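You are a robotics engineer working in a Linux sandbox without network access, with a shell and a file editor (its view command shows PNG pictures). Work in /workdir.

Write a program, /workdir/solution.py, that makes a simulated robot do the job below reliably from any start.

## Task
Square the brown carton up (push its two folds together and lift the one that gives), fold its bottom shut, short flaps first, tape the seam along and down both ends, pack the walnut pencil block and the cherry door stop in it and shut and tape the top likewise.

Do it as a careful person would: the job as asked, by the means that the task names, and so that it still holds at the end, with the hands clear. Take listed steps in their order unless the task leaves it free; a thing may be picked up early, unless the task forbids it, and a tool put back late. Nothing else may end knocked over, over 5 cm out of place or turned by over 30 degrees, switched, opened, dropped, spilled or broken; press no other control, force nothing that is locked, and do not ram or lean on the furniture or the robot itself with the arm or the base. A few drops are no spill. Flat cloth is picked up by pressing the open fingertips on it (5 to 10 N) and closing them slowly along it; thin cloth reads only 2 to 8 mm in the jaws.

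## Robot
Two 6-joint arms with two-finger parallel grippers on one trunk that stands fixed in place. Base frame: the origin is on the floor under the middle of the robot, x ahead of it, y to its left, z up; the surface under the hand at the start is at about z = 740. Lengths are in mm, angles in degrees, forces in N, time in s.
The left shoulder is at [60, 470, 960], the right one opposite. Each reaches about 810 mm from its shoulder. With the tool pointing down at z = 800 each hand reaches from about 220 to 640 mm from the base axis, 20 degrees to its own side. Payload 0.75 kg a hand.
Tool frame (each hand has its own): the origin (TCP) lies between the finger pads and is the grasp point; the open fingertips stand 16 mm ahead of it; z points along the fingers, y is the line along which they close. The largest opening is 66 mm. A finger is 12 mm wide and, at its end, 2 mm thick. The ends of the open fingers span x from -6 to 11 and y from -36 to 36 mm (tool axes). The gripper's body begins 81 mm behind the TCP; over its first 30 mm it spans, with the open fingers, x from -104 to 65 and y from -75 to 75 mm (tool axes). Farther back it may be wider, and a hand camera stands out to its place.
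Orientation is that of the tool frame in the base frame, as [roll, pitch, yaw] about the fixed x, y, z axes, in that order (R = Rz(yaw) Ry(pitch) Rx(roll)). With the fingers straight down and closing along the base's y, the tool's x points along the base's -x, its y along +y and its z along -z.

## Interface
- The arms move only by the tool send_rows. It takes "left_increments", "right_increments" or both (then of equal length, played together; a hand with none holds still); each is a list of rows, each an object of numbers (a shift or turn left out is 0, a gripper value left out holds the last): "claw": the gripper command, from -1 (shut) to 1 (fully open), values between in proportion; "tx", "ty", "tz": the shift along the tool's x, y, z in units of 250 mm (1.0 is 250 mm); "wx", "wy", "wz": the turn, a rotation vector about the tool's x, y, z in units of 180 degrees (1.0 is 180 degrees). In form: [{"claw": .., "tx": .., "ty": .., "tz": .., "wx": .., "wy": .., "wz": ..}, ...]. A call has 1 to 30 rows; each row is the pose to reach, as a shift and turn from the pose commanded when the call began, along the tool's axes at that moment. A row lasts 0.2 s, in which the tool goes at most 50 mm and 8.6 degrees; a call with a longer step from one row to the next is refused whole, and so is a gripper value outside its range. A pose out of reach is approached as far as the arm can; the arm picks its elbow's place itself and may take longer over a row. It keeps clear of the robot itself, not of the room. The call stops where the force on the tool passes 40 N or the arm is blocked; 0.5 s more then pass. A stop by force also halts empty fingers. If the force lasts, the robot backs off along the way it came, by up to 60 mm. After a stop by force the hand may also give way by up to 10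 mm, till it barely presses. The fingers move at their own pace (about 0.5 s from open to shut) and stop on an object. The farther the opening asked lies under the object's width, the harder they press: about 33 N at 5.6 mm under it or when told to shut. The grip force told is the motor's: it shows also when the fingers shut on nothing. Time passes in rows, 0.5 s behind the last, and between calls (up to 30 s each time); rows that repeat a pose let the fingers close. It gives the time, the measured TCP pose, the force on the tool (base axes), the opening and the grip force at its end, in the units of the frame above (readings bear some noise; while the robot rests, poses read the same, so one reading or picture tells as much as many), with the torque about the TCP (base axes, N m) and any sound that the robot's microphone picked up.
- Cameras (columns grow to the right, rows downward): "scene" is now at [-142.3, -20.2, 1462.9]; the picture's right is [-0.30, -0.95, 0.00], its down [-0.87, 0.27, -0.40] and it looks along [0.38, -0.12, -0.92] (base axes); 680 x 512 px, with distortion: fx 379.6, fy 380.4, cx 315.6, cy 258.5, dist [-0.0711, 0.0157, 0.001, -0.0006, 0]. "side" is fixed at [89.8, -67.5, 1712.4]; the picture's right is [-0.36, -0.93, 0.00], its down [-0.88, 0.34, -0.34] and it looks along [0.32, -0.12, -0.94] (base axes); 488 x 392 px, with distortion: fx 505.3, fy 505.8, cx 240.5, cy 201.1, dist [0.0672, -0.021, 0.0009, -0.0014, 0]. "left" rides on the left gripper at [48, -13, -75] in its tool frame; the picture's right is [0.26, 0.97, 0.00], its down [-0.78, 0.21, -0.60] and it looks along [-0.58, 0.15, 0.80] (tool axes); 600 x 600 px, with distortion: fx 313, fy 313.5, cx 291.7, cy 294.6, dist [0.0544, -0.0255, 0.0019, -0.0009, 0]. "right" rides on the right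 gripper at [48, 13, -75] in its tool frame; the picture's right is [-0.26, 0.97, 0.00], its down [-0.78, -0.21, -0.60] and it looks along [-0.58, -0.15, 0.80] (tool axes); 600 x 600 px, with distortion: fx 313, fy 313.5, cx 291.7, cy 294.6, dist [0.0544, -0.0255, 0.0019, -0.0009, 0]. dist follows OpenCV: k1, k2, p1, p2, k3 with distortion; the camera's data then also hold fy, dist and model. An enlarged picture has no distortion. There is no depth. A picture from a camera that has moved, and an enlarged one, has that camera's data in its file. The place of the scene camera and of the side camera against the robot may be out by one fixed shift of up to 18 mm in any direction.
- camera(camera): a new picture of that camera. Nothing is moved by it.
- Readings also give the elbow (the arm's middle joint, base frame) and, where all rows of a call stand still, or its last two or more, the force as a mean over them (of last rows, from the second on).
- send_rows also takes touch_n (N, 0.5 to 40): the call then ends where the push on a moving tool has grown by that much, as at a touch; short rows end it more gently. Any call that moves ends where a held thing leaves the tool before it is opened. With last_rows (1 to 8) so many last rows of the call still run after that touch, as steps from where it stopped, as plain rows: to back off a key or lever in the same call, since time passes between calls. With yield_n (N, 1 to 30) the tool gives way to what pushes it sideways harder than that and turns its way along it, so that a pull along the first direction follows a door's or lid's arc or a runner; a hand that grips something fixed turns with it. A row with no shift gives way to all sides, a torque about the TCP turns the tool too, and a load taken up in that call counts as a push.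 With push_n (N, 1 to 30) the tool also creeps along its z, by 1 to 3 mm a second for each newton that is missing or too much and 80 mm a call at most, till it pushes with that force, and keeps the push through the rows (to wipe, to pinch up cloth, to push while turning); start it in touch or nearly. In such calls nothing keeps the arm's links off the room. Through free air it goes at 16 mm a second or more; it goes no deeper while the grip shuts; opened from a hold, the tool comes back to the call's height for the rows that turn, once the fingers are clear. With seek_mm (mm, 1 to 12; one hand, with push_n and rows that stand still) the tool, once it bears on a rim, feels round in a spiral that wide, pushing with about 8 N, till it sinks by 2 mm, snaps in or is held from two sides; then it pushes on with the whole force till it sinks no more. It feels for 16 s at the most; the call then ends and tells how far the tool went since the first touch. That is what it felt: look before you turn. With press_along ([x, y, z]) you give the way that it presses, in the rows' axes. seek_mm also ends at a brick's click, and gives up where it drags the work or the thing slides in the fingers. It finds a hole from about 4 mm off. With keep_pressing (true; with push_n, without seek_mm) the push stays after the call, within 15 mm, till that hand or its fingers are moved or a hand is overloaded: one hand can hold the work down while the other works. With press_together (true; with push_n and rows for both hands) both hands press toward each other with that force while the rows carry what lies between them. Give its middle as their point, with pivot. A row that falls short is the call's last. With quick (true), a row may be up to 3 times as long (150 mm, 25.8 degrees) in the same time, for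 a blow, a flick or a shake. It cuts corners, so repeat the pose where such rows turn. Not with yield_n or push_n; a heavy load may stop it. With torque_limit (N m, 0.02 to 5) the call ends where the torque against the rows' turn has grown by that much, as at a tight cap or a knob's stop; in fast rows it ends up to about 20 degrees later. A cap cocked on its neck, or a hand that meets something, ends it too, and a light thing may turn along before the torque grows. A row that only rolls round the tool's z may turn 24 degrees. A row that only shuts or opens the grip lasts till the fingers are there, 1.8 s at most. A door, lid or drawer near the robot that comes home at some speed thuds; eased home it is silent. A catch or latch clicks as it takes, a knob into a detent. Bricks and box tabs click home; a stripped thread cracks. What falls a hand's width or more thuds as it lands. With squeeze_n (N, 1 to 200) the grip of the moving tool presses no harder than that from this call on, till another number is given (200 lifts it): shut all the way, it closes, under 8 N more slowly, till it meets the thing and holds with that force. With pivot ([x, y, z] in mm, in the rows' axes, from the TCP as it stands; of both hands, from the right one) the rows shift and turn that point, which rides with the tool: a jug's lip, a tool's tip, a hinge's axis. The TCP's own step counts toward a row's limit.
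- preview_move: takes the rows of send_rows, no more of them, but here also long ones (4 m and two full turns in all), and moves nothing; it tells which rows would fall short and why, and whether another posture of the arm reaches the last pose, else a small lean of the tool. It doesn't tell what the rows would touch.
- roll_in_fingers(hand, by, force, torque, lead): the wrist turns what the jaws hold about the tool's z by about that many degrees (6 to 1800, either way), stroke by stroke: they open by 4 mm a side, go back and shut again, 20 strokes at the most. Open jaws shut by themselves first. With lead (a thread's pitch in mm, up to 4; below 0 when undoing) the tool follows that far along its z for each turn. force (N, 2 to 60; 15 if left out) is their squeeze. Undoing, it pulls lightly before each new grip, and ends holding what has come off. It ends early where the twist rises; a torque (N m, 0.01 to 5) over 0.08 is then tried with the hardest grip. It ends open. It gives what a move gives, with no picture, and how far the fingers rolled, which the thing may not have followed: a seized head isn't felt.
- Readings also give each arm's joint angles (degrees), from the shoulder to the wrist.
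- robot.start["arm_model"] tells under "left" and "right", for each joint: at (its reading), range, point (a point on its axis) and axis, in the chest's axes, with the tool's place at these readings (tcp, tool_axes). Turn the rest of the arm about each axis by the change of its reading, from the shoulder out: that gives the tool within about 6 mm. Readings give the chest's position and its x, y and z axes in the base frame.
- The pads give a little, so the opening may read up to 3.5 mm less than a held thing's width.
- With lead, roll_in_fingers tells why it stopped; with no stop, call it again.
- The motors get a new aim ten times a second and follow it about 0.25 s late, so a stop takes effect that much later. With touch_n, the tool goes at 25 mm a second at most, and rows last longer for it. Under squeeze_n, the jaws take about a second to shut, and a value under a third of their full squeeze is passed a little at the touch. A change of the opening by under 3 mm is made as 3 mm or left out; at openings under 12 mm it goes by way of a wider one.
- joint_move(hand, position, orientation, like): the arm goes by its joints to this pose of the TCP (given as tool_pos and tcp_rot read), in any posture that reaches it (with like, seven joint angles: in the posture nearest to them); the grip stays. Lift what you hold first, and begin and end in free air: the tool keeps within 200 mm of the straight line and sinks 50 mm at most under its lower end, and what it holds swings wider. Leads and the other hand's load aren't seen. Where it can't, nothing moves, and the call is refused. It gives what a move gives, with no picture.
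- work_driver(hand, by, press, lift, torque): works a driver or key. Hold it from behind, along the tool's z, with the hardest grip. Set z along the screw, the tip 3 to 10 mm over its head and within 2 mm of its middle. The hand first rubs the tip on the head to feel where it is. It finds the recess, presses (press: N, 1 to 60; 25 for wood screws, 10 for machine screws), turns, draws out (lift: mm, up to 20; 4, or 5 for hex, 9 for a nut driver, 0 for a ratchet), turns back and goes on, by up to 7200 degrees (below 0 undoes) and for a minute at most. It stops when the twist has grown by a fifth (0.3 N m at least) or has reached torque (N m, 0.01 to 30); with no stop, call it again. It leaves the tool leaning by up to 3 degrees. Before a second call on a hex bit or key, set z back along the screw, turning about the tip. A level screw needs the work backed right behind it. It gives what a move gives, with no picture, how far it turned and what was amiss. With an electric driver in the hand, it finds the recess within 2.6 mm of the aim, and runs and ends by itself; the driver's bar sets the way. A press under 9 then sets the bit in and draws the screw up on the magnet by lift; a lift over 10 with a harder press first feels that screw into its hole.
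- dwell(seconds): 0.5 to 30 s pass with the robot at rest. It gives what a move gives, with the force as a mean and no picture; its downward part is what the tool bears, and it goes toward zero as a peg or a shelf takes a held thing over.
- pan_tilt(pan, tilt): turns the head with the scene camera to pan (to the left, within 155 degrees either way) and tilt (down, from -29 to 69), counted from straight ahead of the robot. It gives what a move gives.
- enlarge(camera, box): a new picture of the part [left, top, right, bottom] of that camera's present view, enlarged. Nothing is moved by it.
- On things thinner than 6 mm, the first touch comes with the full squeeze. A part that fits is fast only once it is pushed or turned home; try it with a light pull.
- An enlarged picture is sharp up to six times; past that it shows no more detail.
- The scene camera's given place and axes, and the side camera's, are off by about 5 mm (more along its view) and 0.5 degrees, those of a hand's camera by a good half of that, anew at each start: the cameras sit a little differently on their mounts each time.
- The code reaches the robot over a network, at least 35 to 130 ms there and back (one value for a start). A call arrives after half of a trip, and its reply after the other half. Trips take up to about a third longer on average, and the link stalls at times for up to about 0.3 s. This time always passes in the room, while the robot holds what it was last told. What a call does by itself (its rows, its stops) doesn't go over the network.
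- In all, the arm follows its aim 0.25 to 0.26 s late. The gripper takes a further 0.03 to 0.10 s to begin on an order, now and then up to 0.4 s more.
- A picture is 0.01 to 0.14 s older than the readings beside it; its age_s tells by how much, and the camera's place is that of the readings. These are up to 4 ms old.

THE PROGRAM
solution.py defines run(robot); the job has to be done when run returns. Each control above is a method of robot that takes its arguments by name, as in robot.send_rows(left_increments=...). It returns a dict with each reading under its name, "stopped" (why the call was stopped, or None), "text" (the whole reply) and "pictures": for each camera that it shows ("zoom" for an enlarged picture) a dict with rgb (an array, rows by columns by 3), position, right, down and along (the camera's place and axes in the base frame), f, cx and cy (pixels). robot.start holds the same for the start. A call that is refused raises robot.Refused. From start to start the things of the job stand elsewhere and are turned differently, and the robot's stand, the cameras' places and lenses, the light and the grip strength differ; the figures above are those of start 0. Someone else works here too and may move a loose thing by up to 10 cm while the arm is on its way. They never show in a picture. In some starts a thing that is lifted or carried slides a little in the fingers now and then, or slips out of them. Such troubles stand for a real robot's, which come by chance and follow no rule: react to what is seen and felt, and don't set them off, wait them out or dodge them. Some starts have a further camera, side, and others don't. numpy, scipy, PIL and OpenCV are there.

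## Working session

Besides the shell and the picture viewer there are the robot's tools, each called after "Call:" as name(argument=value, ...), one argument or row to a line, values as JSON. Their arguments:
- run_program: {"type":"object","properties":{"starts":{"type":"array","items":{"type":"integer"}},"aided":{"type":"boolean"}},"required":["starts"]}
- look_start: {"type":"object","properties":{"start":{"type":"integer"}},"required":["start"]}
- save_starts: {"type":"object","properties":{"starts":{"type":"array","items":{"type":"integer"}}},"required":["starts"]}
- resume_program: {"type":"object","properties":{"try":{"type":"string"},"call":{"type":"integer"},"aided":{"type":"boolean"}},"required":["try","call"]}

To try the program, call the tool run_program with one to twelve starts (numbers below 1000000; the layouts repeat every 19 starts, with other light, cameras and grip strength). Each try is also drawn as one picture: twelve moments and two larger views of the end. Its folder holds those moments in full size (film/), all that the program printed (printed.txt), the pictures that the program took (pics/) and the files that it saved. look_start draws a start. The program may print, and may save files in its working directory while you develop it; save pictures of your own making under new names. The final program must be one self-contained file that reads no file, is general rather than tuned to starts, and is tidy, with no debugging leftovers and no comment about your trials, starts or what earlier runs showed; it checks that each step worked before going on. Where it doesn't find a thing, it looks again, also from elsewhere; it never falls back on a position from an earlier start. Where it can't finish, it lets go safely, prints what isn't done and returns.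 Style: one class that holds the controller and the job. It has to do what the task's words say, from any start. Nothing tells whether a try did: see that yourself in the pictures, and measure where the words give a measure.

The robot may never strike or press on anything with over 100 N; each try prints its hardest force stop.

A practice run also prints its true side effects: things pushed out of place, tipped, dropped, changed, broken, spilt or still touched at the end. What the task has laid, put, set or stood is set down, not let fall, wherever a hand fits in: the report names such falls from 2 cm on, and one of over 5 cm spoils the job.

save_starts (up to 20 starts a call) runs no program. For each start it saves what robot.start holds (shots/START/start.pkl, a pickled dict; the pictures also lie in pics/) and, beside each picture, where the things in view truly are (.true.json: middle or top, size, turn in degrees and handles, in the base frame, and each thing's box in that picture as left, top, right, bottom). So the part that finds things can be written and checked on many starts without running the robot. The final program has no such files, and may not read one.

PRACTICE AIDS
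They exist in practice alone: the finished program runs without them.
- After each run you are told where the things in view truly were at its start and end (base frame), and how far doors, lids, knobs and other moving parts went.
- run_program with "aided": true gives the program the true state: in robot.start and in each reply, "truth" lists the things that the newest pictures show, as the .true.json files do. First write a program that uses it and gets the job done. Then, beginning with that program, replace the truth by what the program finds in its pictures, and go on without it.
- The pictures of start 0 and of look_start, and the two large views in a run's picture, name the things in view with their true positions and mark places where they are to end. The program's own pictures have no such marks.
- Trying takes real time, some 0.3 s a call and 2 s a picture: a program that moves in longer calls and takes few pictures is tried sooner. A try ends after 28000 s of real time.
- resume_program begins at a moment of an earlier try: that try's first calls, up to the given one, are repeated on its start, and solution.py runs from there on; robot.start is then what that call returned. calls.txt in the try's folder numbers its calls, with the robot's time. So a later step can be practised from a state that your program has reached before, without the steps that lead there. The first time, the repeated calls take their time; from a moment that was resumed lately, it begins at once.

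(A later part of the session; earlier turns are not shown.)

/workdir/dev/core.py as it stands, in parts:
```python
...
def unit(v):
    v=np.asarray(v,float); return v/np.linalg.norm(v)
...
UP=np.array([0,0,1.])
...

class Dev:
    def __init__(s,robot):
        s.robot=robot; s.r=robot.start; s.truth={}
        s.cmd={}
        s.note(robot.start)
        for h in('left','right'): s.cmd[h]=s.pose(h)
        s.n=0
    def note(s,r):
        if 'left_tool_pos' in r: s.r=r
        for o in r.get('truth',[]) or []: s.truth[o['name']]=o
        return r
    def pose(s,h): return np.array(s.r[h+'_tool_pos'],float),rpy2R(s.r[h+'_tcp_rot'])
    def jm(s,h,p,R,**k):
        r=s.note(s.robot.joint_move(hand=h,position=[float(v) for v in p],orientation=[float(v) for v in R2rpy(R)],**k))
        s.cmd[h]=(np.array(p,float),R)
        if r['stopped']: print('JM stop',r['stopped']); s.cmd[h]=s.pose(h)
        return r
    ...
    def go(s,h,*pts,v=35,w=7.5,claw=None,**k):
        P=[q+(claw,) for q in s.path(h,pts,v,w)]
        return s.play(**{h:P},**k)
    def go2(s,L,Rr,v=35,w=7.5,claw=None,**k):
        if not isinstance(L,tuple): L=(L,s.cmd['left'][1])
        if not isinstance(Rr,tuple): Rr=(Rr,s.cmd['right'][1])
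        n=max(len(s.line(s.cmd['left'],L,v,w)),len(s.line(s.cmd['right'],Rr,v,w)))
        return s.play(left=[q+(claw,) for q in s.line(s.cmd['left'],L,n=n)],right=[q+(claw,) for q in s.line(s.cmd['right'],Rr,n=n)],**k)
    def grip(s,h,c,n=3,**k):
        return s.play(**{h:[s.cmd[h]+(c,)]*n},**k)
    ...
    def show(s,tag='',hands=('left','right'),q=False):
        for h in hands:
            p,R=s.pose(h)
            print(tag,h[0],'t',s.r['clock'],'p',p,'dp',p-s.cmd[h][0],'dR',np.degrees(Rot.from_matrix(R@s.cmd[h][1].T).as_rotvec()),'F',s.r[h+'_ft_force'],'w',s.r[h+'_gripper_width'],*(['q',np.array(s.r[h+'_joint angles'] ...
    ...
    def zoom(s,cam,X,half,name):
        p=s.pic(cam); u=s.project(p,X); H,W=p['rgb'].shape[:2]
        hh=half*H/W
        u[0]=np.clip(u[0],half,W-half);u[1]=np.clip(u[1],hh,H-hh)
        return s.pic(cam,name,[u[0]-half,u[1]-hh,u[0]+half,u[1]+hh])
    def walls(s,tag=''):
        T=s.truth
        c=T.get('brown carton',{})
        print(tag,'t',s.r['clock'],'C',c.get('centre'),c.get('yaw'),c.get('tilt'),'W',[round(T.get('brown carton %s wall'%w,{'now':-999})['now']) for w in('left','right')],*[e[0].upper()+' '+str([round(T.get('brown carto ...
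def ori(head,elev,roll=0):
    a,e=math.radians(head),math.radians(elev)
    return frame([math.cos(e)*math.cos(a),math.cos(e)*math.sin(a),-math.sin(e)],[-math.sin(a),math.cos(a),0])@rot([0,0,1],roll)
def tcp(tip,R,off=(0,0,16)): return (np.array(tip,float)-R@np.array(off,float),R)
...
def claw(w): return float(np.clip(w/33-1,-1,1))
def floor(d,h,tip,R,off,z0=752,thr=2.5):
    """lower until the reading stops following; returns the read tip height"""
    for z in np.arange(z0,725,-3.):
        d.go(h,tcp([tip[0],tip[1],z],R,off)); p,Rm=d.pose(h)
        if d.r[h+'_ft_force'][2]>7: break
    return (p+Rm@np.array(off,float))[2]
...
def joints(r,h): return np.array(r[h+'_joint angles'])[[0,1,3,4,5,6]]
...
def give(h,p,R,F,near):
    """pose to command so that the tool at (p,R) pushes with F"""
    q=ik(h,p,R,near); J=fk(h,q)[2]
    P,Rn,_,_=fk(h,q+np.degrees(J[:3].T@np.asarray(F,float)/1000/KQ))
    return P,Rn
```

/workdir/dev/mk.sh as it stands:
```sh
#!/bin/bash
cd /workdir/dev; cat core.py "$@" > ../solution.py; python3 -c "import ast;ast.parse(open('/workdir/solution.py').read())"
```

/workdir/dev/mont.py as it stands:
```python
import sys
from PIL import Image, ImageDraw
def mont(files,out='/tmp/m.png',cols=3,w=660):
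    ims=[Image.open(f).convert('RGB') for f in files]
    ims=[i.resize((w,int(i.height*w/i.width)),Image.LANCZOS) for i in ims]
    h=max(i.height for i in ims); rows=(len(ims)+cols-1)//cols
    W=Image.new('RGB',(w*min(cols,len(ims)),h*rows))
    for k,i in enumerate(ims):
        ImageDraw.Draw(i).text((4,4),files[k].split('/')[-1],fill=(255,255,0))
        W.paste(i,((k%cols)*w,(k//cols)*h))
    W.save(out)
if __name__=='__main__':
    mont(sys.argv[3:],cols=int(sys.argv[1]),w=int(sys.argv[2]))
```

```bash
cd /workdir; cat dev/e6.py; cat dev/e5.py; python3 -c "
import json;d=json.load(open('shots/14/pics/000_scene.true.json'));print(json.dumps(d)[:3000])"
```

```text
def run(robot):
    d=Dev(robot)
    d.note(robot.pan_tilt(pan=-8,tilt=55))
    d.jm('left',[330,300,950],ori(-45,70))
    c=np.array(d.truth['brown carton']['centre']); x=c[0]
    d.jm('right',[x,-200,850],ori(90,70)); d.grip('right',claw(66)); 
    d.go('right',[x,-200,775],[x,-200,767],v=15)
    d.go('right',[x-50,-90,767],v=10)
    d.go('right',[x-50,-90,880],[x-80,-300,900]); d.walls()
    c=np.array(d.truth['brown carton']['centre']); a=math.radians(d.truth['brown carton']['yaw']); u=np.array([math.cos(a),math.sin(a),0]); c[2]=0
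    w=np.array([-u[1],u[0],0]); hd=math.degrees(a)+90
    def P(s,t,z): return c+(s-105)*u+t*w+z*UP
    RL=ori(-50,42)
    d.jm('left',*tcp(P(140,136,830),RL,(8,0,16))); d.grip('left',-1)
    d.go('left',tcp(P(140,136,760),RL,(8,0,16)),v=20); z=floor(d,'left',P(140,136,0),RL,(8,0,16)); d.show('L',['left'])
    R=ori(hd,45,-90); off=(3,-34*np.sign(R[2,1]),16); s=228
    d.jm('right',*tcp(P(s,-138,830),R,off)); d.show('',['right'],True)
    d.go('right',tcp(P(s,-138,760),R,off),v=20)
    z=floor(d,'right',P(s,-138,0),R,off); print(z)
    d.go('right',tcp(P(s,-138,z+8),R,off)); d.show('up',['right'])
    for k,dz in ((-120,8),(-110,10),(-100,12),(-90,14),(-80,14),(-70,14),(-60,14),(-50,14),(-40,14)):
        d.go('right',tcp(P(s,k,z+dz),R,off),v=3); d.show('in',['right']); d.walls()
        if k in(-100,-80,-60): d.zoom('right',P(s,k,750),160,'u%d'%-k)
        if d.r['stopped']: break
    d.zoom('scene',P(180,0,760),130,'e')
    d.go('right',tcp(P(s,-150,z+20),R,off),v=8); d.walls()
def run(robot):
    d=Dev(robot)
    for F,dz in ((8,0),(8,25),(8,25),(15,0),(22,0),(30,0),(30,0)):
        for h in d.cmd: d.cmd[h]=d.pose(h)
        rows={h:d.line(d.cmd[h],(d.cmd[h][0]+dz*UP,d.cmd[h][1]),n=10) for h in d.cmd}
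        r=d.play(**rows,push_n=F,press_together=True)
        d.show('F%d'%F); d.walls(); print(d.truth['brown carton left wall']['now'])
        if d.truth['brown carton left wall']['now']>20 or d.r['stopped']: break
    d.zoom('scene',[350,-130,780],130,'e'); d.pic('left','l'); d.pic('right','r')
{"time_s": 0.0, "things": [{"name": "brown carton", "centre": [345.0, -130.0, 742.0], "size": [210.0, 101.0, 4.0], "yaw": -90.0, "tilt": 0, "foot_top_z": [740.0, 743.0]}, {"name": "walnut pencil block", "centre": [415.0, 200.0, 759.0], "size": [110.0, 44.0, 38.0], "yaw": -90.0, "tilt": 0, "foot_top_z": [740.0, 778.0], "box": [274, 286, 318, 315]}, {"name": "brown carton inside", "top": [300.0, -130.0, 818.0], "size": [198.0, 138.0], "yaw": -90.0}, {"name": "cherry door stop", "centre": [293.0, 263.0, 757.0], "size": [120.0, 38.0, 34.0], "yaw": 162.0, "tilt": 0, "foot_top_z": [740.0, 774.0], "box": [239, 311, 280, 360]}, {"name": "brown carton back wall", "centre": [345.0, -280.0, 751.0], "moves": "turns", "axis": [-1.0, 0.0, 0.0], "pivot": [345.0, -385.0, 749.0], "now": 178.0, "shut_open": [90.0, 0.0], "box": [436, 335, 533, 396]}, {"name": "brown carton left wall", "centre": [345.0, -100.0, 748.0], "moves": "turns", "axis": [-1.0, 0.0, 0.0], "pivot": [345.0, -175.0, 749.0], "now": 2.0, "shut_open": [90.0, 0.0], "box": [373, 327, 438, 374]}, {"name": "brown carton back top flap", "centre": [434.0, -280.0, 751.0], "handles": [[464.0, -280.0, 751.0]], "moves": "turns", "axis": [0.0, 1.0, 0.0], "pivot": [396.0, -280.0, 751.0], "now": 0.0, "shut_open": [90.0, 0.0], "box": [439, 312, 523, 355]}, {"name": "brown carton front top flap", "centre": [434.0, -130.0, 742.0], "handles": [[464.0, -130.0, 742.0]], "moves": "turns", "axis": [0.0, -1.0, 0.0], "pivot": [396.0, -130.0, 742.0], "now":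 0.0, "shut_open": [90.0, 0.0], "box": [380, 303, 439, 337]}, {"name": "brown carton left top flap", "centre": [430.0, -100.0, 748.0], "handles": [[460.0, -100.0, 748.0]], "moves": "turns", "axis": [0.0, 1.0, -0.03], "pivot": [392.0, -100.0, 748.0], "now": 0.0, "shut_open": [90.0, 0.0], "box": [380, 304, 438, 338]}, {"name": "brown carton back bottom flap", "centre": [256.0, -280.0, 751.0], "handles": [[226.0, -314.0, 751.0]], "moves": "turns", "axis": [0.0, -1.0, 0.0], "pivot": [294.0, -280.0, 751.0], "now": 0.0, "shut_open": [90.0, 0.0], "box": [437, 372, 538, 431]}, {"name": "brown carton front bottom flap", "centre": [256.0, -130.0, 742.0], "handles": [[226.0, -96.0, 742.0]], "moves": "turns", "axis": [0.0, 1.0, 0.0], "pivot": [294.0, -130.0, 742.0], "now": 0.0, "shut_open": [90.0, 0.0], "box": [370, 373, 464, 416]}, {"name": "brown carton left bottom flap", "centre": [260.0, -100.0, 748.0], "handles": [[230.0, -124.0, 749.0]], "moves": "turns", "axis": [0.0, -1.0, 0.03], "pivot": [298.0, -100.0, 748.0], "now": 0.0, "shut_open": [90.0, 0.0], "box": [370, 360, 437, 406]}, {"name": "carton leaflet", "centre": [645.0, -130.0, 873.0], "size": [420.0, 193.0, 265.0], "yaw": -90.0, "tilt": 0, "foot_top_z": [740.0, 1005.0], "box": [349, 171, 512, 305]}, {"name": "red tape gun", "centre": [365.0, -480.0, 769.0], "size": [307.0, 125.0, 58.0], "yaw": 0.0, "tilt": 0, "foot_top_z": [740.0, 798.0], "handles": [[271.0, -497.0, 769.0]], "box": [533, 314, 610, 446]}, {"name": "blue 
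```

View /workdir/start0/pics/000_scene.png

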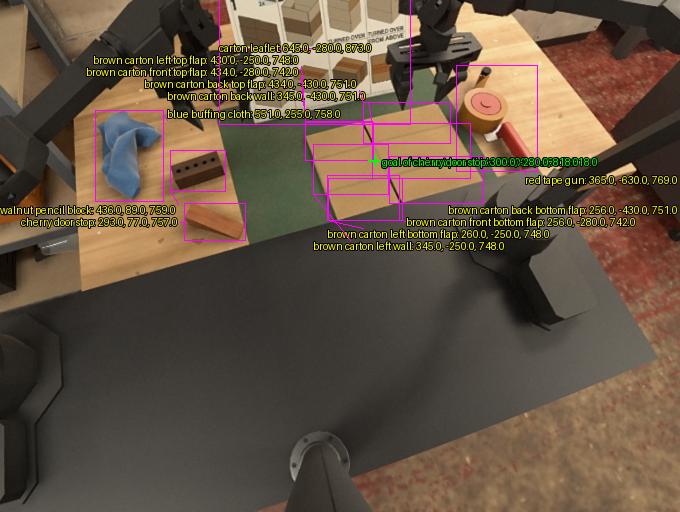

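```bash
cd /workdir; ls runs/015_start15 runs/007_start15 runs/007_start15/pics runs/014_start15; python3 - <<'E'
import json
for s in range(19):
    d=json.load(open(f'shots/{s}/pics/000_scene.true.json'))
    T={t['name']:t for t in d['things']}
    g=lambda n:(T[n]['centre'][:2],T[n]['yaw']) if n in T else None
    print(s,g('brown carton'),g('carton leaflet'),g('red tape gun'),g('walnut pencil block'),g('cherry door stop'))
E
```

```text
runs/007_start15:
calls.txt
film
film.png
mxview.json
mxview.png
mxview_c.json
mxview_c.png
mxview_h.json
mxview_h.png
pics
printed.txt
solution.py
xview.json
xview.png
xview_c.json
xview_c.png
xview_h.json
xview_h.png
yview.json
yview.png
yview_c.json
yview_c.png
yview_h.json
yview_h.png

runs/007_start15/pics:
000_left.json
000_left.png
000_right.json
000_right.png
000_scene.json
000_scene.png
000_side.json
000_side.png
003_scene.json
003_scene.png
005_scene.json
005_scene.png
006_zoom.json
006_zoom.png
008_scene.json
008_scene.png
009_zoom.json
009_zoom.png
010_right.json
010_right.png
013_scene.json
013_scene.png
014_zoom.json
014_zoom.png
016_scene.json
016_scene.png
017_zoom.json
017_zoom.png
018_right.json
018_right.png
022_scene.json
022_scene.png
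023_zoom.json
023_zoom.png
025_scene.json
025_scene.png
026_zoom.json
026_zoom.png
027_right.json
027_right.png

runs/014_start15:
calls.txt
film
film.png
log.jsonl
pics
printed.txt
solution.py

runs/015_start15:
calls.txt
e.json
e.png
film
film.png
log.jsonl
pics
printed.txt
solution.py
u100.json
u100.png
u60.json
u60.png
u80.json
u80.png
0 ([345.0, -280.0], -90.0) ([645.0, -280.0], -90.0) ([365.0, -630.0], 0.0) ([436.0, 89.0], 95.0) ([293.0, 77.0], -125.0)
1 ([377.0, -370.0], -54.0) ([760.0, -299.0], -89.0) ([491.0, -648.0], -12.0) ([551.0, 74.0], 132.0) ([350.0, 52.0], 126.0)
2 ([369.0, -103.0], -67.0) None ([395.0, -408.0], -20.0) ([475.0, 256.0], 136.0) ([298.0, 239.0], 174.0)
3 ([434.0, -149.0], -112.0) ([702.0, -127.0], -106.0) ([437.0, -577.0], 21.0) ([444.0, 143.0], -122.0) ([318.0, 141.0], -94.0)
4 ([391.0, -243.0], -88.0) ([695.0, -230.0], -90.0) ([415.0, -580.0], 0.0) ([467.0, 45.0], -92.0) ([304.0, 158.0], -165.0)
5 None ([702.0, -95.0], -93.0) None ([469.0, 221.0], -94.0) ([339.0, 231.0], 16.0)
6 ([383.0, -276.0], -82.0) None ([436.0, -621.0], 5.0) ([554.0, -10.0], -149.0) ([387.0, 123.0], 87.0)
7 ([461.0, -126.0], -114.0) ([704.0, -151.0], -101.0) None ([488.0, 200.0], 41.0) ([315.0, 141.0], -133.0)
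8 ([433.0, -178.0], -96.0) None None ([540.0, 187.0], -60.0) ([377.0, 154.0], -57.0)
9 ([478.0, -9.0], -113.0) None None ([533.0, 277.0], 61.0) ([430.0, 298.0], -73.0)
10 ([396.0, -148.0], -96.0) ([714.0, -190.0], -99.0) ([428.0, -499.0], -1.0) ([483.0, 112.0], 60.0) ([347.0, 109.0], 14.0)
11 ([343.0, -165.0], -82.0) None None ([503.0, 279.0], 158.0) ([378.0, 283.0], -92.0)
12 ([418.0, -196.0], -77.0) None ([493.0, -542.0], 20.0) ([548.0, 84.0], -54.0) ([403.0, 97.0], -24.0)
13 ([426.0, -46.0], -87.0) ([750.0, -56.0], -98.0) ([457.0, -419.0], -5.0) ([554.0, 272.0], 1.0) ([388.0, 235.0], -28.0)
14 ([345.0, -130.0], -90.0) ([645.0, -130.0], -90.0) ([365.0, -480.0], 0.0) ([415.0, 200.0], -90.0) ([293.0, 263.0], 162.0)
15 ([445.0, -130.0], -90.0) ([745.0, -130.0], -90.0) ([465.0, -480.0], 0.0) ([553.0, 168.0], -99.0) ([381.0, 168.0], 78.0)
16 None None None ([579.0, 45.0], 11.0) ([408.0, 71.0], -91.0)
17 ([473.0, -161.0], -96.0) ([760.0, -169.0], -87.0) ([446.0, -501.0], -15.0) ([560.0, 239.0], 33.0) ([387.0, 183.0], -175.0)
18 ([405.0, -165.0], -94.0) ([695.0, -230.0], -90.0) ([415.0, -580.0], 0.0) ([480.0, 151.0], -35.0) ([310.0, 54.0], 175.0)
```

```bash
cd /workdir/dev; cat > e7.py <<'E'
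def run(robot):
    d=Dev(robot)
    d.note(robot.pan_tilt(pan=-8,tilt=55))
    d.jm('left',[330,300,950],ori(-45,70))
    c=np.array(d.truth['brown carton']['centre']); x=c[0]
    d.jm('right',[x,-200,850],ori(90,70)); d.grip('right',claw(66)); 
    d.go('right',[x,-200,775],[x,-200,767],v=15)
    d.go('right',[x-10,-135,767],v=10)
    d.go('right',[x-10,-135,880],[x-60,-300,900]); d.walls()
    off=(2.5,0,16)
    def tipz(h):
        p,R=d.pose(h); return (p+R@np.array(off))[2]
    first=True
    for dzl,dzr in ((0,6),(0,8),(0,4),(2,6),(2,10)):
        c=np.array(d.truth['brown carton']['centre']); a=math.radians(d.truth['brown carton']['yaw']); u=np.array([math.cos(a),math.sin(a),0]); c[2]=0
        w=np.array([-u[1],u[0],0]); hd=math.degrees(a)
        def P(s,t,z): return c+(s-105)*u+t*w+z*UP
        RL=ori(hd,48,90); RR=ori(hd+180-20,48,-90)
        if first:
            d.jm('left',*tcp(P(-14,0,830),RL,off)); d.grip('left',-1)
            d.jm('right',*tcp(P(374,0,830),RR,off)); d.grip('right',-1); d.show('',q=True)
            d.go2(tcp(P(-14,0,760),RL,off),tcp(P(374,0,760),RR,off),v=20)
            zl=floor(d,'left',P(-14,0,0),RL,off); zr=floor(d,'right',P(374,0,0),RR,off); print('floor',zl,zr); d.show('fl')
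            first=False
        d.go2(tcp(P(-14,0,765),RL,off),tcp(P(374,0,765),RR,off),v=10)
        z={'left':zl+dzl+1+3,'right':zr+dzr+1+3}; want={'left':zl+dzl+1,'right':zr+dzr+1}
        for i in range(4):
            d.go2(tcp(P(-10,0,z['left']),RL,off),tcp(P(370,0,z['right']),RR,off),v=5)
            for h in z: z[h]-=0.8*(tipz(h)-want[h])
        print('heights',tipz('left')-zl,tipz('right')-zr)
        q={h:joints(d.r,h) for h in z}
        L0=tcp(P(0,0,z['left']),RL,off); R0=tcp(P(360,0,z['right']),RR,off)
        d.go2(L0,R0,v=3)
        def step(F,lift):
            dirn=unit(360*u+lift*UP)
            d.go2(give('left',L0[0],RL,F*dirn,q['left']),give('right',R0[0]+lift*UP,RR,-F*dirn,q['right']),v=3)
            print(F,lift,'z',round(tipz('left')-zl,1),round(tipz('right')-zr,1),'gap',round(np.linalg.norm(d.pose('left')[0]-d.pose('right')[0])),d.r['left_ft_force'],d.r['right_ft_force'],d.truth['brown carton left wall']['now'],d.truth['brown carton']['tilt'])
        for F,lift in((6,0),(12,0),(12,15),(18,15),(24,20),(30,20)):
            step(F,lift)
            if (F,lift)==(12,0): d.zoom('right',P(360,0,748),70,'r%d_%d'%(dzl,dzr)); d.zoom('left',P(0,0,744),70,'l%d_%d'%(dzl,dzr))
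            if d.truth['brown carton left wall']['now']>6 or d.r['stopped']: break
        if d.truth['brown carton left wall']['now']>6: break
        step(12,0); step(0,0); d.walls()
    d.zoom('scene',P(180,0,760),130,'e')
E
./mk.sh e7.py
```

```text
(no output)
```

Call:
run_program(
  starts=[15],
  aided=true,
)

```text
start 15: the program ran to its end; ended at 49 s after 38 calls; force stops 0; side effects: order is still touched; order right is still touched; order back is still touched; picture: runs/016_start15/film.png
truly, at the start (base frame, mm): brown carton middle [445.0, -130.0, 742.0], turned -90.0 degrees; walnut pencil block middle [553.0, 168.0, 759.0], turned -99.0 degrees; brown carton inside top [400.0, -130.0, 818.0], turned -90.0 degrees; cherry door stop middle [381.0, 168.0, 757.0], turned 78.0 degrees; brown carton left bottom flap middle [360.0, -100.0, 748.0], turned to 0.0 degrees (shut 90.0, open 0.0); brown carton front bottom flap middle [356.0, -130.0, 742.0], turned to 0.0 degrees (shut 90.0, open 0.0); brown carton left wall middle [445.0, -100.0, 748.0], turned to 2.0 degrees (shut 90.0, open 0.0); brown carton back bottom flap middle [356.0, -280.0, 751.0], turned to 0.0 degrees (shut 90.0, open 0.0); brown carton back wall middle [445.0, -280.0, 751.0], turned to 178.0 degrees (shut 90.0, open 0.0); brown carton right bottom flap middle [360.0, -310.0, 744.0], turned to -0.0 degrees (shut 90.0, open 0.0); brown carton left top flap middle [530.0, -100.0, 748.0], turned to 0.0 degrees (shut 90.0, open 0.0); brown carton front top flap middle [534.0, -130.0, 742.0], turned to 0.0 degrees (shut 90.0, open 0.0); brown carton right wall middle [445.0, -310.0, 744.0], turned to 2.0 degrees (shut 90.0, open 0.0); brown carton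 back top flap middle [534.0, -280.0, 751.0], turned to 0.0 degrees (shut 90.0, open 0.0); red tape gun middle [465.0, -480.0, 769.0], turned 0.0 degrees; carton leaflet middle [745.0, -130.0, 873.0], turned -90.0 degrees
truly, at the end (base frame, mm): brown carton middle [460.0, -72.0, 744.0], turned -98.0 degrees; walnut pencil block middle [553.0, 168.0, 759.0], turned -99.0 degrees; brown carton inside top [415.0, -66.0, 820.0], turned -98.0 degrees; cherry door stop middle [381.0, 168.0, 757.0], turned 78.0 degrees; brown carton left wall middle [464.0, -41.0, 759.0], turned to 8.6 degrees (shut 90.0, open 0.0); brown carton right wall middle [433.0, -249.0, 752.0], turned to 8.6 degrees (shut 90.0, open 0.0); brown carton back wall middle [438.0, -219.0, 767.0], turned to 171.4 degrees (shut 90.0, open 0.0); brown carton right bottom flap middle [349.0, -237.0, 752.0], turned to -0.0 degrees (shut 90.0, open 0.0); brown carton left top flap middle [548.0, -53.0, 759.0], turned to 0.0 degrees (shut 90.0, open 0.0); brown carton left bottom flap middle [380.0, -29.0, 759.0], turned to 0.0 degrees (shut 90.0, open 0.0); brown carton right top flap middle [518.0, -262.0, 752.0], turned to -0.0 degrees (shut 90.0, open 0.0); brown carton back bottom flap middle [350.0, -206.0, 767.0], turned to 0.0 degrees (shut 90.0, open 0.0); brown carton front top flap middle [547.0, -84.0, 744.0], turned to 0.0 degrees (shut 90.0, open 0.0); brown carton front bottom flap middle [372.0, -59.0, 744.0], turned to 0.1 degrees (shut 90.0, open 0.0); brown carton back top flap middle [526.0, -232.0, 767.0], turned to 0.0 degrees (shut 90.0, open 0.0); red tape gun middle [465.0, -480.0, 769.0], turned 0.0 degrees
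truly, parts that move: brown carton left bottom flap turns from 90 (shut) to 0 (open) degrees: 0 at the start, 0 to 0 on the way, 0 at the end; brown carton front bottom flap turns from 90 (shut) to 0 (open) degrees: 0 at the start, 0 to 0.1 on the way, 0.1 at the end; brown carton left wall turns from 90 (shut) to 0 (open) degrees: 2 at the start, 2 to 8.6 on the way, 8.6 at the end; brown carton back bottom flap turns from 90 (shut) to 0 (open) degrees: 0 at the start, 0 to 0 on the way, 0 at the end; brown carton back wall turns from 90 (shut) to 0 (open) degrees: 178 at the start, 171.4 to 178 on the way, 171.4 at the end; brown carton right bottom flap turns from 90 (shut) to 0 (open) degrees: -0 at the start, -0 to -0 on the way, -0 at the end; brown carton left top flap turns from 90 (shut) to 0 (open) degrees: 0 at the start, 0 to 0 on the way, 0 at the end; brown carton front top flap turns from 90 (shut) to 0 (open) degrees: 0 at the start, 0 to 0 on the way, 0 at the end
 t 13.3 C [449.0, -79.0, 742.0] -93.0 0 W [2, 2] B [0, 0, 0, 0] T [0, -999, 0, 0]
 l t 23.7 p [451.3  53.9 833.5] dp [-2.   3.2 -8.4] dR [ 0.8  0.7 -0. ] F [-2.0, 1.0, 0.7] w 0.0 q [  36.   41.   83. -128.  -45.   -2.]
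 r t 23.7 p [ 427.5 -355.6  840.4] dp [-0.9  0.9 -1.5] dR [-0.1  0.1  0.4] F [0.6, 0.7, 1.6] w 0.0 q [ -2.  16. 128.  69.  42. 145.]
floor 739.2324276197943 742.836627053422
fl l t 32.5 p [450.   53.4 751.2] dp [-3.3  2.7 -0.7] dR [ 0.2  0.5 -0.2] F [-6.7, 7.2, 11.9] w 0.0
fl r t 32.5 p [ 423.3 -355.4  754.8] dp [-5.1  1.1 -0.1] dR [-0.1  0.5  0.5] F [-4.8, -0.3, 7.8] w 0.0
heights 0.15875843876904128 6.391637588045455
6 0 z -0.0 6.5 gap 384 [-0.7, 7.2, 1.9] [-0.6, -5.5, 0.6] 2.0 0
12 0 z 0.3 6.8 gap 383 [-0.9, 11.5, 0.8] [-2.9, -9.3, 1.1] 2.0 0
12 15 z 1.7 15.5 gap 383 [-0.2, 10.0, 1.5] [1.4, -9.4, -3.5] 2.2 1
18 15 z 2.4 15.4 gap 382 [-1.6, 16.0, 0.4] [-1.1, -12.7, -2.5] 5.7 1
24 20 z 3.8 21.6 gap 381 [1.5, 19.5, -0.1] [0.5, -18.8, -3.0] 8.4 1
```

```bash
cd /workdir; python3 dev/mont.py 3 500 runs/016_start15/l0_6.png runs/016_start15/r0_6.png runs/016_start15/e.png; tail -5 runs/016_start15/calls.txt | cut -c1-200
```

```text
34 45.4 s send_rows
35 47.2 s send_rows
36 49.0 s send_rows
37 49.1 s camera
38 49.2 s enlarge
```

View /tmp/m.png

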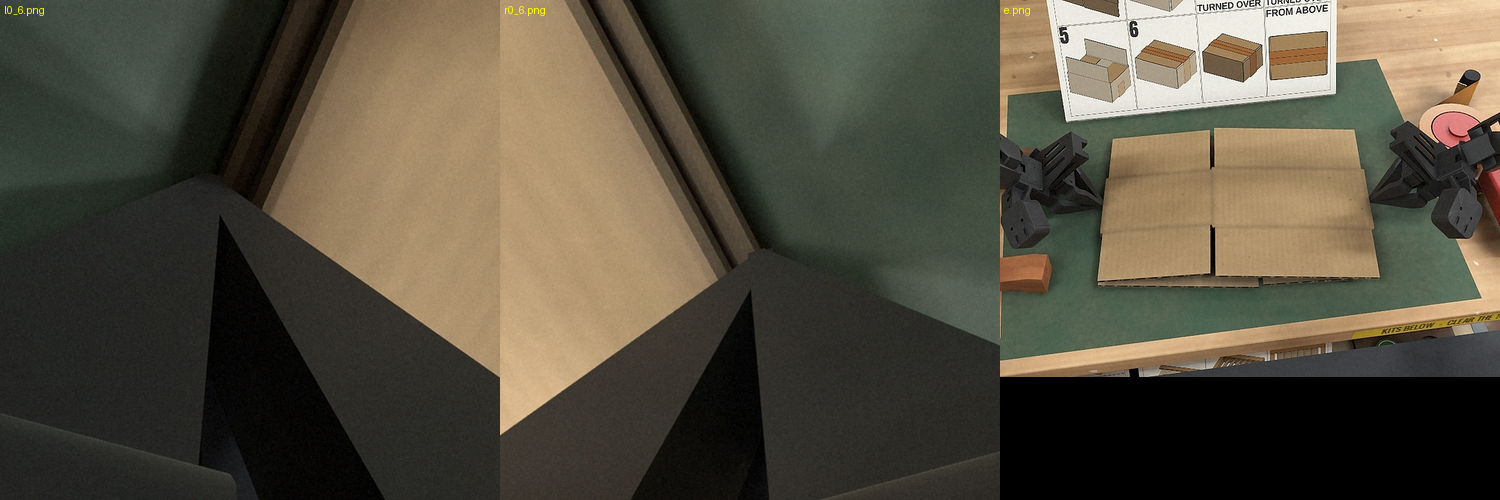

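```bash
cd /workdir/dev; cat > e8.py <<'E'
def run(robot):
    d=Dev(robot); d.note(robot.camera(camera='scene')); d.walls()
    off=(2.5,0,16)
    def tip(h):
        p,R=d.pose(h); return p+R@np.array(off)
    A=tip('left'); C=tip('right'); u=C-A; u[2]=0; L=np.linalg.norm(u); u=unit(u)
    RR=d.cmd['right'][1]; RL=d.cmd['left'][1]
    def Cp(th):
        a=math.radians(th); p=A+(L-360+2+210+150*math.cos(a))*u; p[2]=749+150*math.sin(a); return p
    for th in (20,35,50,65,80,90):
        d.go2(tcp([A[0],A[1],744],RL,off),tcp(Cp(th)+[0,0,6],RR,off),v=8); d.show('',['right']); d.walls(th)
    d.zoom('scene',A+100*u+50*UP,130,'e90')
    for th,back in ((90,25),(100,25),(110,25),(120,30)):
        d.go('right',tcp(Cp(th)+[0,0,0],RR,off),v=8); d.show('',['right']); d.walls('push%d'%th)
        d.go('right',tcp(Cp(th)+[0,0,0]+70*u,RR,off),v=8); d.walls('rel'); 
    d.note(robot.dwell(seconds=10)); d.note(robot.camera(camera='scene')); d.walls()
    d.zoom('scene',A+100*u+50*UP,130,'e')
E
./mk.sh e8.py
```

```text
(no output)
```

Call:
resume_program(
  try="016_start15",
  call=36,
  aided=true,
)

```text
start 15: the program ran to its end; ended at 89 s after 21 calls; force stops 0; side effects: none; picture: runs/017_start15/film.png
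truly, at the start (base frame, mm): brown carton middle [445.0, -130.0, 742.0], turned -90.0 degrees; walnut pencil block middle [553.0, 168.0, 759.0], turned -99.0 degrees; brown carton inside top [400.0, -130.0, 818.0], turned -90.0 degrees; cherry door stop middle [381.0, 168.0, 757.0], turned 78.0 degrees; brown carton left bottom flap middle [360.0, -100.0, 748.0], turned to 0.0 degrees (shut 90.0, open 0.0); brown carton front bottom flap middle [356.0, -130.0, 742.0], turned to 0.0 degrees (shut 90.0, open 0.0); brown carton left wall middle [445.0, -100.0, 748.0], turned to 2.0 degrees (shut 90.0, open 0.0); brown carton back bottom flap middle [356.0, -280.0, 751.0], turned to 0.0 degrees (shut 90.0, open 0.0); brown carton back wall middle [445.0, -280.0, 751.0], turned to 178.0 degrees (shut 90.0, open 0.0); brown carton right bottom flap middle [360.0, -310.0, 744.0], turned to -0.0 degrees (shut 90.0, open 0.0); brown carton left top flap middle [530.0, -100.0, 748.0], turned to 0.0 degrees (shut 90.0, open 0.0); brown carton front top flap middle [534.0, -130.0, 742.0], turned to 0.0 degrees (shut 90.0, open 0.0); brown carton right wall middle [445.0, -310.0, 744.0], turned to 2.0 degrees (shut 90.0, open 0.0); brown carton back top flap middle [534.0, -280.0, 751.0], turned to 0.0 degrees (shut 90.0, open 0.0); red tape gun middle [465.0, -480.0, 769.0], turned 0.0 degrees; carton leaflet middle [745.0, -130.0, 873.0], turned -90.0 degrees
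truly, at the end (base frame, mm): brown carton middle [428.0, -141.0, 742.0], turned -94.0 degrees; walnut pencil block middle [553.0, 168.0, 759.0], turned -99.0 degrees; brown carton inside top [383.0, -138.0, 819.0], turned -94.0 degrees; cherry door stop middle [381.0, 168.0, 757.0], turned 78.0 degrees; brown carton back wall middle [422.0, -231.0, 865.0], turned to 126.9 degrees (shut 90.0, open 0.0); brown carton back bottom flap middle [333.0, -225.0, 865.0], turned to 0.1 degrees (shut 90.0, open 0.0); brown carton left wall middle [432.0, -80.0, 805.0], turned to 53.1 degrees (shut 90.0, open 0.0); brown carton left bottom flap middle [347.0, -74.0, 805.0], turned to -0.0 degrees (shut 90.0, open 0.0); brown carton back top flap middle [510.0, -237.0, 865.0], turned to 0.1 degrees (shut 90.0, open 0.0); brown carton left top flap middle [517.0, -86.0, 805.0], turned to -0.0 degrees (shut 90.0, open 0.0); brown carton right wall middle [418.0, -293.0, 803.0], turned to 53.1 degrees (shut 90.0, open 0.0); brown carton right bottom flap middle [333.0, -287.0, 802.0], turned to 0.0 degrees (shut 90.0, open 0.0); brown carton front bottom flap middle [339.0, -135.0, 742.0], turned to 0.1 degrees (shut 90.0, open 0.0); brown carton front top flap middle [517.0, -147.0, 742.0], turned to -0.0 degrees (shut 90.0, open 0.0); red tape gun middle [465.0, -480.0, 769.0], turned 0.0 degrees; carton leaflet middle [745.0, -130.0, 873.0], turned -90.0 degrees
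truly, parts that move: brown carton left bottom flap turns from 90 (shut) to 0 (open) degrees: 0 at the start, 0 to 0 on the way, -0 at the end; brown carton front bottom flap turns from 90 (shut) to 0 (open) degrees: 0 at the start, 0 to 0.1 on the way, 0.1 at the end; brown carton left wall turns from 90 (shut) to 0 (open) degrees: 2 at the start, 2 to 103.8 on the way, 53.1 at the end; brown carton back bottom flap turns from 90 (shut) to 0 (open) degrees: 0 at the start, 0 to 0.1 on the way, 0.1 at the end; brown carton back wall turns from 90 (shut) to 0 (open) degrees: 178 at the start, 76.2 to 178 on the way, 126.9 at the end; brown carton right bottom flap turns from 90 (shut) to 0 (open) degrees: -0 at the start, -0 to -0 on the way, 0 at the end; brown carton left top flap turns from 90 (shut) to 0 (open) degrees: 0 at the start, 0 to 0 on the way, -0 at the end; brown carton front top flap turns from 90 (shut) to 0 (open) degrees: 0 at the start, 0 to 0 on the way, -0 at the end
 t 49.0 C [460.0, -72.0, 744.0] -98.0 1 W [8, 8] B [0, 0, 0, 0] T [0, -999, 0, 0]
 r t 50.9 p [ 422.2 -325.8  824.5] dp [-0.3  6.8  6.3] dR [ 0.3 -0.6  0.9] F [0.2, -12.8, 1.8] w 0.0
20 t 50.9 C [458.0, -73.0, 744.0] -99.0 1 W [28, 28] B [0, 0, 0, 0] T [0, -999, 0, 0]
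 r t 52.5 p [ 420.3 -304.1  861.3] dp [-3.8 10.5  8.3] dR [ 0.7 -0.5  1.3] F [-2.3, -11.7, 6.6] w 0.0
35 t 52.5 C [454.0, -77.0, 744.0] -99.0 1 W [45, 45] B [0, 0, 0, 0] T [0, -999, 0, 0]
 r t 54.1 p [ 420.2 -271.1  894.9] dp [-6.2 17.1 13. ] dR [ 1.4 -1.1  2.4] F [-2.2, -7.2, 9.4] w 0.0
50 t 54.1 C [445.0, -89.0, 745.0] -98.0 2 W [67, 67] B [0, 0, 0, 0] T [0, -999, 0, 0]
 r t 55.7 p [ 410.3 -227.3  910.6] dp [-18.9  28.    7.7] dR [ 1.3 -0.3  4.5] F [-1.7, -2.9, 3.4] w 0.0
65 t 55.7 C [421.0, -115.0, 746.0] -96.0 3 W [95, 95] B [0, 0, 0, 0] T [0, -999, 0, 0]
 r t 57.1 p [ 414.2 -215.7  915.9] dp [-18.3   2.4   1.2] dR [ 1.  -1.   3.6] F [-2.7, -8.1, 1.4] w 0.0
80 t 57.1 C [427.0, -129.0, 752.0] -95.0 1 W [104, 104] B [0, 0, 0, 0] T [0, -999, 0, 0]
 r t 58.3 p [ 408.1 -193.3  917.8] dp [-26.6  -1.1   0.9] dR [ 1.7 -1.5  5.4] F [-3.0, -0.1, 0.5] w 0.0
90 t 58.3 C [428.0, -141.0, 742.0] -94.0 0 W [89, 89] B [0, 0, 0, 0] T [0, -999, 0, 0]
 r t 59.5 p [ 407.7 -190.1  914.6] dp [-27.    2.1   3.7] dR [ 2.  -1.2  5.5] F [-2.3, -1.0, 1.4] w 0.0
push90 t 59.5 C [428.0, -141.0, 742.0] -94.0 0 W [53, 53] B [0, 0, 0, 0] T [0, -999, 0, 0]
rel t 62.0 C [428.0, -141.0, 742.0] -94.0 0 W [53, 53] B [0, 0, 0, 0] T [0, -999, 0, 0]
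 r t 65.2 p [ 406.8 -166.5  909.9] dp [-30.2  -0.3   1.2] dR [ 2.  -1.8  5.8] F [-2.7, -1.3, 0.7] w 0.0
push100 t 65.2 C [428.0, -141.0, 742.0] -94.0 0 W [53, 53] B [0, 0, 0, 0] T [0, -999, 0, 0]
rel t 67.6 C [428.0, -141.0, 742.0] -94.0 0 W [53, 53] B [0, 0, 0, 0] T [0, -999, 0, 0]
 r t 70.8 p [ 407.3 -150.2  903.9] dp [-31.9  -9.2   2. ] dR [ 2.  -2.3  6. ] F [-2.5, -2.0, 0.7] w 0.0
push110 t 70.8 C [428.0, -141.0, 742.0] -94.0 0 W [53, 53] B [0, 0, 0, 0] T [0, -999, 0, 0]
rel t 73.2 C [428.0, -141.0, 742.0] -94.0 0 W [53, 53] B [0, 0, 0, 0] T [0, -999, 0, 0]
 r t 76.2 p [ 406.1 -126.5  894.1] dp [-35.1  -9.1   3.3] dR [ 2.3 -2.1  5.9] F [-2.4, -1.9, -0.4] w 0.0
push120 t 76.2 C [428.0, -141.0, 742.0] -94.0 0 W [53, 53] B [0, 0, 0, 0] T [0, -999, 0, 0]
rel t 78.5 C [428.0, -141.0, 742.0] -94.0 0 W [53, 53] B [0, 0, 0, 0] T [0, -999, 0, 0]
 t 89.1 C [428.0, -141.0, 742.0] -94.0 0 W [53, 53] B [0, 0, 0, 0] T [0, -999, 0, 0]
```

```bash
cd /workdir/dev; python3 - <<'E'
s=open('core.py').read()
s=s.replace("""class Dev:
    def __init__(s,robot):
        s.robot=robot; s.r=robot.start; s.truth={}
        s.cmd={}
        s.note(robot.start)
        for h in('left','right'): s.cmd[h]=s.pose(h)
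        s.n=0
""","""STATE=None
class Count:
    def __init__(s,robot,n): s.__dict__.update(_r=robot,n=n)
    def __getattr__(s,k):
        f=getattr(s._r,k)
        if k in('start','Refused'): return f
        def g(**a):
            s.__dict__['n']+=1
            return f(**a)
        return g
class Dev:
    def __init__(s,robot):
        s.robot=Count(robot,0); s.r=robot.start; s.truth={}
        s.cmd={}; s.v={}
        if STATE:
            import base64
            st=pickle.loads(base64.b64decode(STATE)); s.robot.__dict__['n']=st.pop('n'); s.__dict__.update(st)
            s.note(robot.start)
        else:
            s.note(robot.start)
            for h in('left','right'): s.cmd[h]=s.pose(h)
    def save(s,name):
        r={k:v for k,v in s.r.items() if k!='pictures'}
        pickle.dump(dict(n=s.robot.n,cmd=s.cmd,truth=s.truth,v=s.v,r=r),open(name+'.pkl','wb')); print('SAVED',name,s.robot.n)
""")
open('core.py','w').write(s)
E
cat > mk.sh <<'E'
#!/bin/bash
# mk.sh eN.py [state.pkl]
cd /workdir/dev; cat core.py "$1" > ../solution.py
if [ -n "$2" ]; then echo "STATE='$(base64 -w0 /workdir/runs/$2.pkl)'" >> ../solution.py; fi
python3 -c "import ast;ast.parse(open('/workdir/solution.py').read())"
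E
python3 - <<'E'
import json,pickle,numpy as np
L=[json.loads(l) for l in open('/workdir/runs/016_start15/log.jsonl')]
cmd={}
for l in L: cmd[l['h']]=(np.array(l['p']),np.array(l['R']))
pickle.dump(dict(n=36,cmd=cmd,truth={},v={}),open('/workdir/runs/016_start15/s.pkl','wb'))
print(cmd)
E
cat > e8.py <<'E'
def run(robot):
    d=Dev(robot); d.note(d.robot.camera(camera='scene')); d.walls()
    off=(2.5,0,16)
    def tip(h):
        p,R=d.pose(h); return p+R@np.array(off)
    A=tip('left'); C=tip('right'); u=C-A; u[2]=0; L=np.linalg.norm(u); u=unit(u)
    RR=d.pose('right')[1]; RL=d.pose('left')[1]
    def Cp(th):
        a=math.radians(th); p=A+(L-360+2+210+150*math.cos(a))*u; p[2]=749+150*math.sin(a); return p
    for th in (20,35,50,65):
        d.go2(tcp([A[0],A[1],744],RL,off),tcp(Cp(th)+[0,0,6],RR,off),v=8); d.show('',['right']); d.walls(th)
    def rel(th):
        d.go('right',tcp(Cp(th)+[0,0,-10]+40*u,RR,off),v=8); d.walls('rel')
        d.go('right',tcp(Cp(th)+[0,0,-40]+150*u,RR,off),v=8); d.walls('rel2')
    rel(65)
    for th,hold in ((90,0),(108,0),(108,15)):
        t0=d.truth['brown carton left wall']['now']
        def Wp(th):
            a=math.radians(th); return Cp(th)+(-math.cos(a)*u-math.sin(a)*UP)*15+(math.sin(a)*u-math.cos(a)*UP)*4
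        d.go('right',tcp(Wp(t0-12)+15*u,RR,off),v=20)
        d.go('right',*[tcp(Wp(t),RR,off) for t in np.linspace(t0,th,6)],v=8); d.show('',['right']); d.walls('push%d'%th)
        if hold: d.note(d.robot.dwell(seconds=hold)); d.walls()
        d.go('right',*[tcp(Wp(t)+8*u,RR,off) for t in np.linspace(th,35,8)],v=8); d.walls('rel')
    d.zoom('scene',A+100*u+50*UP,130,'e'); d.save('s')
E
./mk.sh e8.py 016_start15/s
```

```text
{'right': (array([ 414.71070731, -303.37000888,  789.99414522]), array([[ 0.95390954, -0.22809471,  0.19501127],
       [-0.29948414, -0.68215211,  0.66706653],
       [-0.019127  , -0.69472391, -0.71902215]])), 'left': (array([411.6531808 , -14.33273369, 775.94760944]), array([[ 0.99222282, -0.08473662, -0.09117884],
       [-0.12441381, -0.69798512, -0.70522193],
       [-0.00388335,  0.7110812 , -0.70309917]]))}
```

Call:
resume_program(
  try="016_start15",
  call=36,
  aided=true,
)

```text
start 15: the program ran to its end; ended at 121 s after 22 calls; force stops 2, the hardest at 50 N; side effects: order is still touched; picture: runs/018_start15/film.png
truly, at the start (base frame, mm): brown carton middle [445.0, -130.0, 742.0], turned -90.0 degrees; walnut pencil block middle [553.0, 168.0, 759.0], turned -99.0 degrees; brown carton inside top [400.0, -130.0, 818.0], turned -90.0 degrees; cherry door stop middle [381.0, 168.0, 757.0], turned 78.0 degrees; brown carton left bottom flap middle [360.0, -100.0, 748.0], turned to 0.0 degrees (shut 90.0, open 0.0); brown carton front bottom flap middle [356.0, -130.0, 742.0], turned to 0.0 degrees (shut 90.0, open 0.0); brown carton left wall middle [445.0, -100.0, 748.0], turned to 2.0 degrees (shut 90.0, open 0.0); brown carton back bottom flap middle [356.0, -280.0, 751.0],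 turned to 0.0 degrees (shut 90.0, open 0.0); brown carton back wall middle [445.0, -280.0, 751.0], turned to 178.0 degrees (shut 90.0, open 0.0); brown carton right bottom flap middle [360.0, -310.0, 744.0], turned to -0.0 degrees (shut 90.0, open 0.0); brown carton left top flap middle [530.0, -100.0, 748.0], turned to 0.0 degrees (shut 90.0, open 0.0); brown carton front top flap middle [534.0, -130.0, 742.0], turned to 0.0 degrees (shut 90.0, open 0.0); brown carton right wall middle [445.0, -310.0, 744.0], turned to 2.0 degrees (shut 90.0, open 0.0); brown carton back top flap middle [534.0, -280.0, 751.0], turned to 0.0 degrees (shut 90.0, open 0.0); red tape gun middle [465.0, -480.0, 769.0], turned 0.0 degrees; carton leaflet middle [745.0, -130.0, 873.0], turned -90.0 degrees
truly, at the end (base frame, mm): brown carton middle [483.0, -38.0, 742.0], turned -103.0 degrees; walnut pencil block middle [574.0, 171.0, 759.0], turned -86.0 degrees; brown carton inside top [440.0, -28.0, 818.0], turned -103.0 degrees; cherry door stop middle [381.0, 168.0, 757.0], turned 78.0 degrees; brown carton left wall middle [490.0, -9.0, 748.0], turned to 2.0 degrees (shut 90.0, open 0.0); brown carton left bottom flap middle [407.0, 10.0, 749.0], turned to -0.9 degrees (shut 90.0, open 0.0); brown carton left top flap middle [573.0, -28.0, 749.0], turned to -1.2 degrees (shut 90.0, open 0.0); brown carton front bottom flap middle [396.0, -18.0, 742.0], turned to 0.6 degrees (shut 90.0, open 0.0); brown carton front top flap middle [570.0, -58.0, 742.0], turned to 1.0 degrees (shut 90.0, open 0.0); red tape gun middle [465.0, -480.0, 769.0], turned 0.0 degrees; brown carton right wall middle [443.0, -214.0, 744.0], turned to 2.0 degrees (shut 90.0, open 0.0); brown carton right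 top flap middle [525.0, -233.0, 744.0], turned to 0.1 degrees (shut 90.0, open 0.0); brown carton right bottom flap middle [360.0, -195.0, 744.0], turned to 0.1 degrees (shut 90.0, open 0.0); brown carton back wall middle [449.0, -184.0, 751.0], turned to 178.0 degrees (shut 90.0, open 0.0); brown carton back top flap middle [536.0, -204.0, 751.0], turned to 0.3 degrees (shut 90.0, open 0.0); brown carton back bottom flap middle [363.0, -164.0, 751.0], turned to 0.3 degrees (shut 90.0, open 0.0)
truly, parts that move: brown carton left bottom flap turns from 90 (shut) to 0 (open) degrees: 0 at the start, -0.9 to 0 on the way, -0.9 at the end; brown carton front bottom flap turns from 90 (shut) to 0 (open) degrees: 0 at the start, 0 to 0.6 on the way, 0.6 at the end; brown carton left wall turns from 90 (shut) to 0 (open) degrees: 2 at the start, 2 to 8.5 on the way, 2 at the end; brown carton back bottom flap turns from 90 (shut) to 0 (open) degrees: 0 at the start, 0 to 0.3 on the way, 0.3 at the end; brown carton back wall turns from 90 (shut) to 0 (open) degrees: 178 at the start, 171.5 to 178 on the way, 178 at the end; brown carton right bottom flap turns from 90 (shut) to 0 (open) degrees: -0 at the start, -0 to 0.1 on the way, 0.1 at the end; brown carton left top flap turns from 90 (shut) to 0 (open) degrees: 0 at the start, -1.2 to 0 on the way, -1.2 at the end; brown carton front top flap turns from 90 (shut) to 0 (open) degrees: 0 at the start, -0.8 to 1 on the way, 1 at the end
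 t 49.0 C [460.0, -72.0, 744.0] -98.0 1 W [8, 8] B [0, 0, 0, 0] T [0, 0, 0, 0]
 r t 51.7 p [ 419.1 -334.4  809. ] dp [-3.4 -1.8 -9.2] dR [-0.1  1.1 -0.2] F [2.5, 0.6, -3.1] w 0.0
20 t 51.7 C [457.0, -70.0, 742.0] -99.0 0 W [2, 2] B [0, 0, 0, 0] T [0, 0, 0, 0]
 r t 53.3 p [ 417.3 -317.3  841. ] dp [ -6.8  -2.7 -12. ] dR [-0.1  1.8 -0.1] F [-0.2, -0.3, -2.2] w 0.0
35 t 53.3 C [457.0, -70.0, 742.0] -99.0 0 W [2, 2] B [0, 0, 0, 0] T [0, 0, 0, 0]
 r t 54.9 p [ 419.2 -290.7  868.8] dp [ -7.2  -2.5 -13.1] dR [-0.1  2.   0.1] F [-0.1, -0.6, -2.0] w 0.0
50 t 54.9 C [457.0, -70.0, 742.0] -99.0 0 W [2, 2] B [0, 0, 0, 0] T [0, 0, 0, 0]
 r t 56.5 p [ 421.7 -257.2  887.4] dp [ -7.5  -1.9 -15.5] dR [-0.4  2.1  0.2] F [-0.2, -0.5, -2.9] w 0.0
65 t 56.5 C [457.0, -70.0, 742.0] -99.0 0 W [2, 2] B [0, 0, 0, 0] T [0, 0, 0, 0]
rel t 58.3 C [457.0, -70.0, 742.0] -99.0 0 W [2, 2] B [0, 0, 0, 0] T [0, 0, 0, 0]
rel2 t 61.9 C [457.0, -70.0, 742.0] -99.0 0 W [2, 2] B [0, 0, 0, 0] T [0, 0, 0, 0]
STOP stopped in row 7 (right hand): the force on the tool passed its limit at 43 N (the reading
STOP stopped in row 30 (right hand): the arm was blocked; the commanded pose is now the measure
 r t 70.9 p [ 458.  -281.2  885.5] dp [0. 0. 0.] dR [0. 0. 0.] F [0.8, -1.0, 0.3] w 0.0
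push90 t 70.9 C [491.0, -32.0, 779.0] -97.0 21 W [2, 2] B [0, 0, 0, 0] T [0, 0, 0, 0]
rel t 74.7 C [504.0, -4.0, 780.0] -102.0 22 W [2, 2] B [0, 0, 0, 0] T [0, 0, 0, 0]
 r t 81.8 p [ 457.1 -237.6  887. ] dp [ 19.1 -83.2  -3.6] dR [-0.2 -0.8 -5.6] F [-4.9, -19.4, 6.1] w 0.0
push108 t 81.8 C [511.0, 6.0, 780.0] -102.0 21 W [2, 2] B [0, 0, 0, 0] T [0, 0, -1, 0]
rel t 88.2 C [483.0, -38.0, 742.0] -103.0 0 W [2, 2] B [-1, 0, 1, 0] T [-1, 0, 1, 0]
STOP stopped in row 6 (right hand): the force on the tool passed its limit at 50 N (the reading
 r t 98.5 p [ 430.4 -213.9  891.5] dp [ -7.6 -59.5   0.9] dR [-0.4 -0.4  0.1] F [-1.6, -1.2, 1.2] w 0.0
push108 t 98.5 C [483.0, -38.0, 742.0] -103.0 0 W [2, 2] B [-1, 0, 1, 0] T [-1, 0, 1, 0]
 t 114.1 C [483.0, -38.0, 742.0] -103.0 0 W [2, 2] B [-1, 0, 1, 0] T [-1, 0, 1, 0]
rel t 120.5 C [483.0, -38.0, 742.0] -103.0 0 W [2, 2] B [-1, 0, 1, 0] T [-1, 0, 1, 0]
SAVED s 58
```

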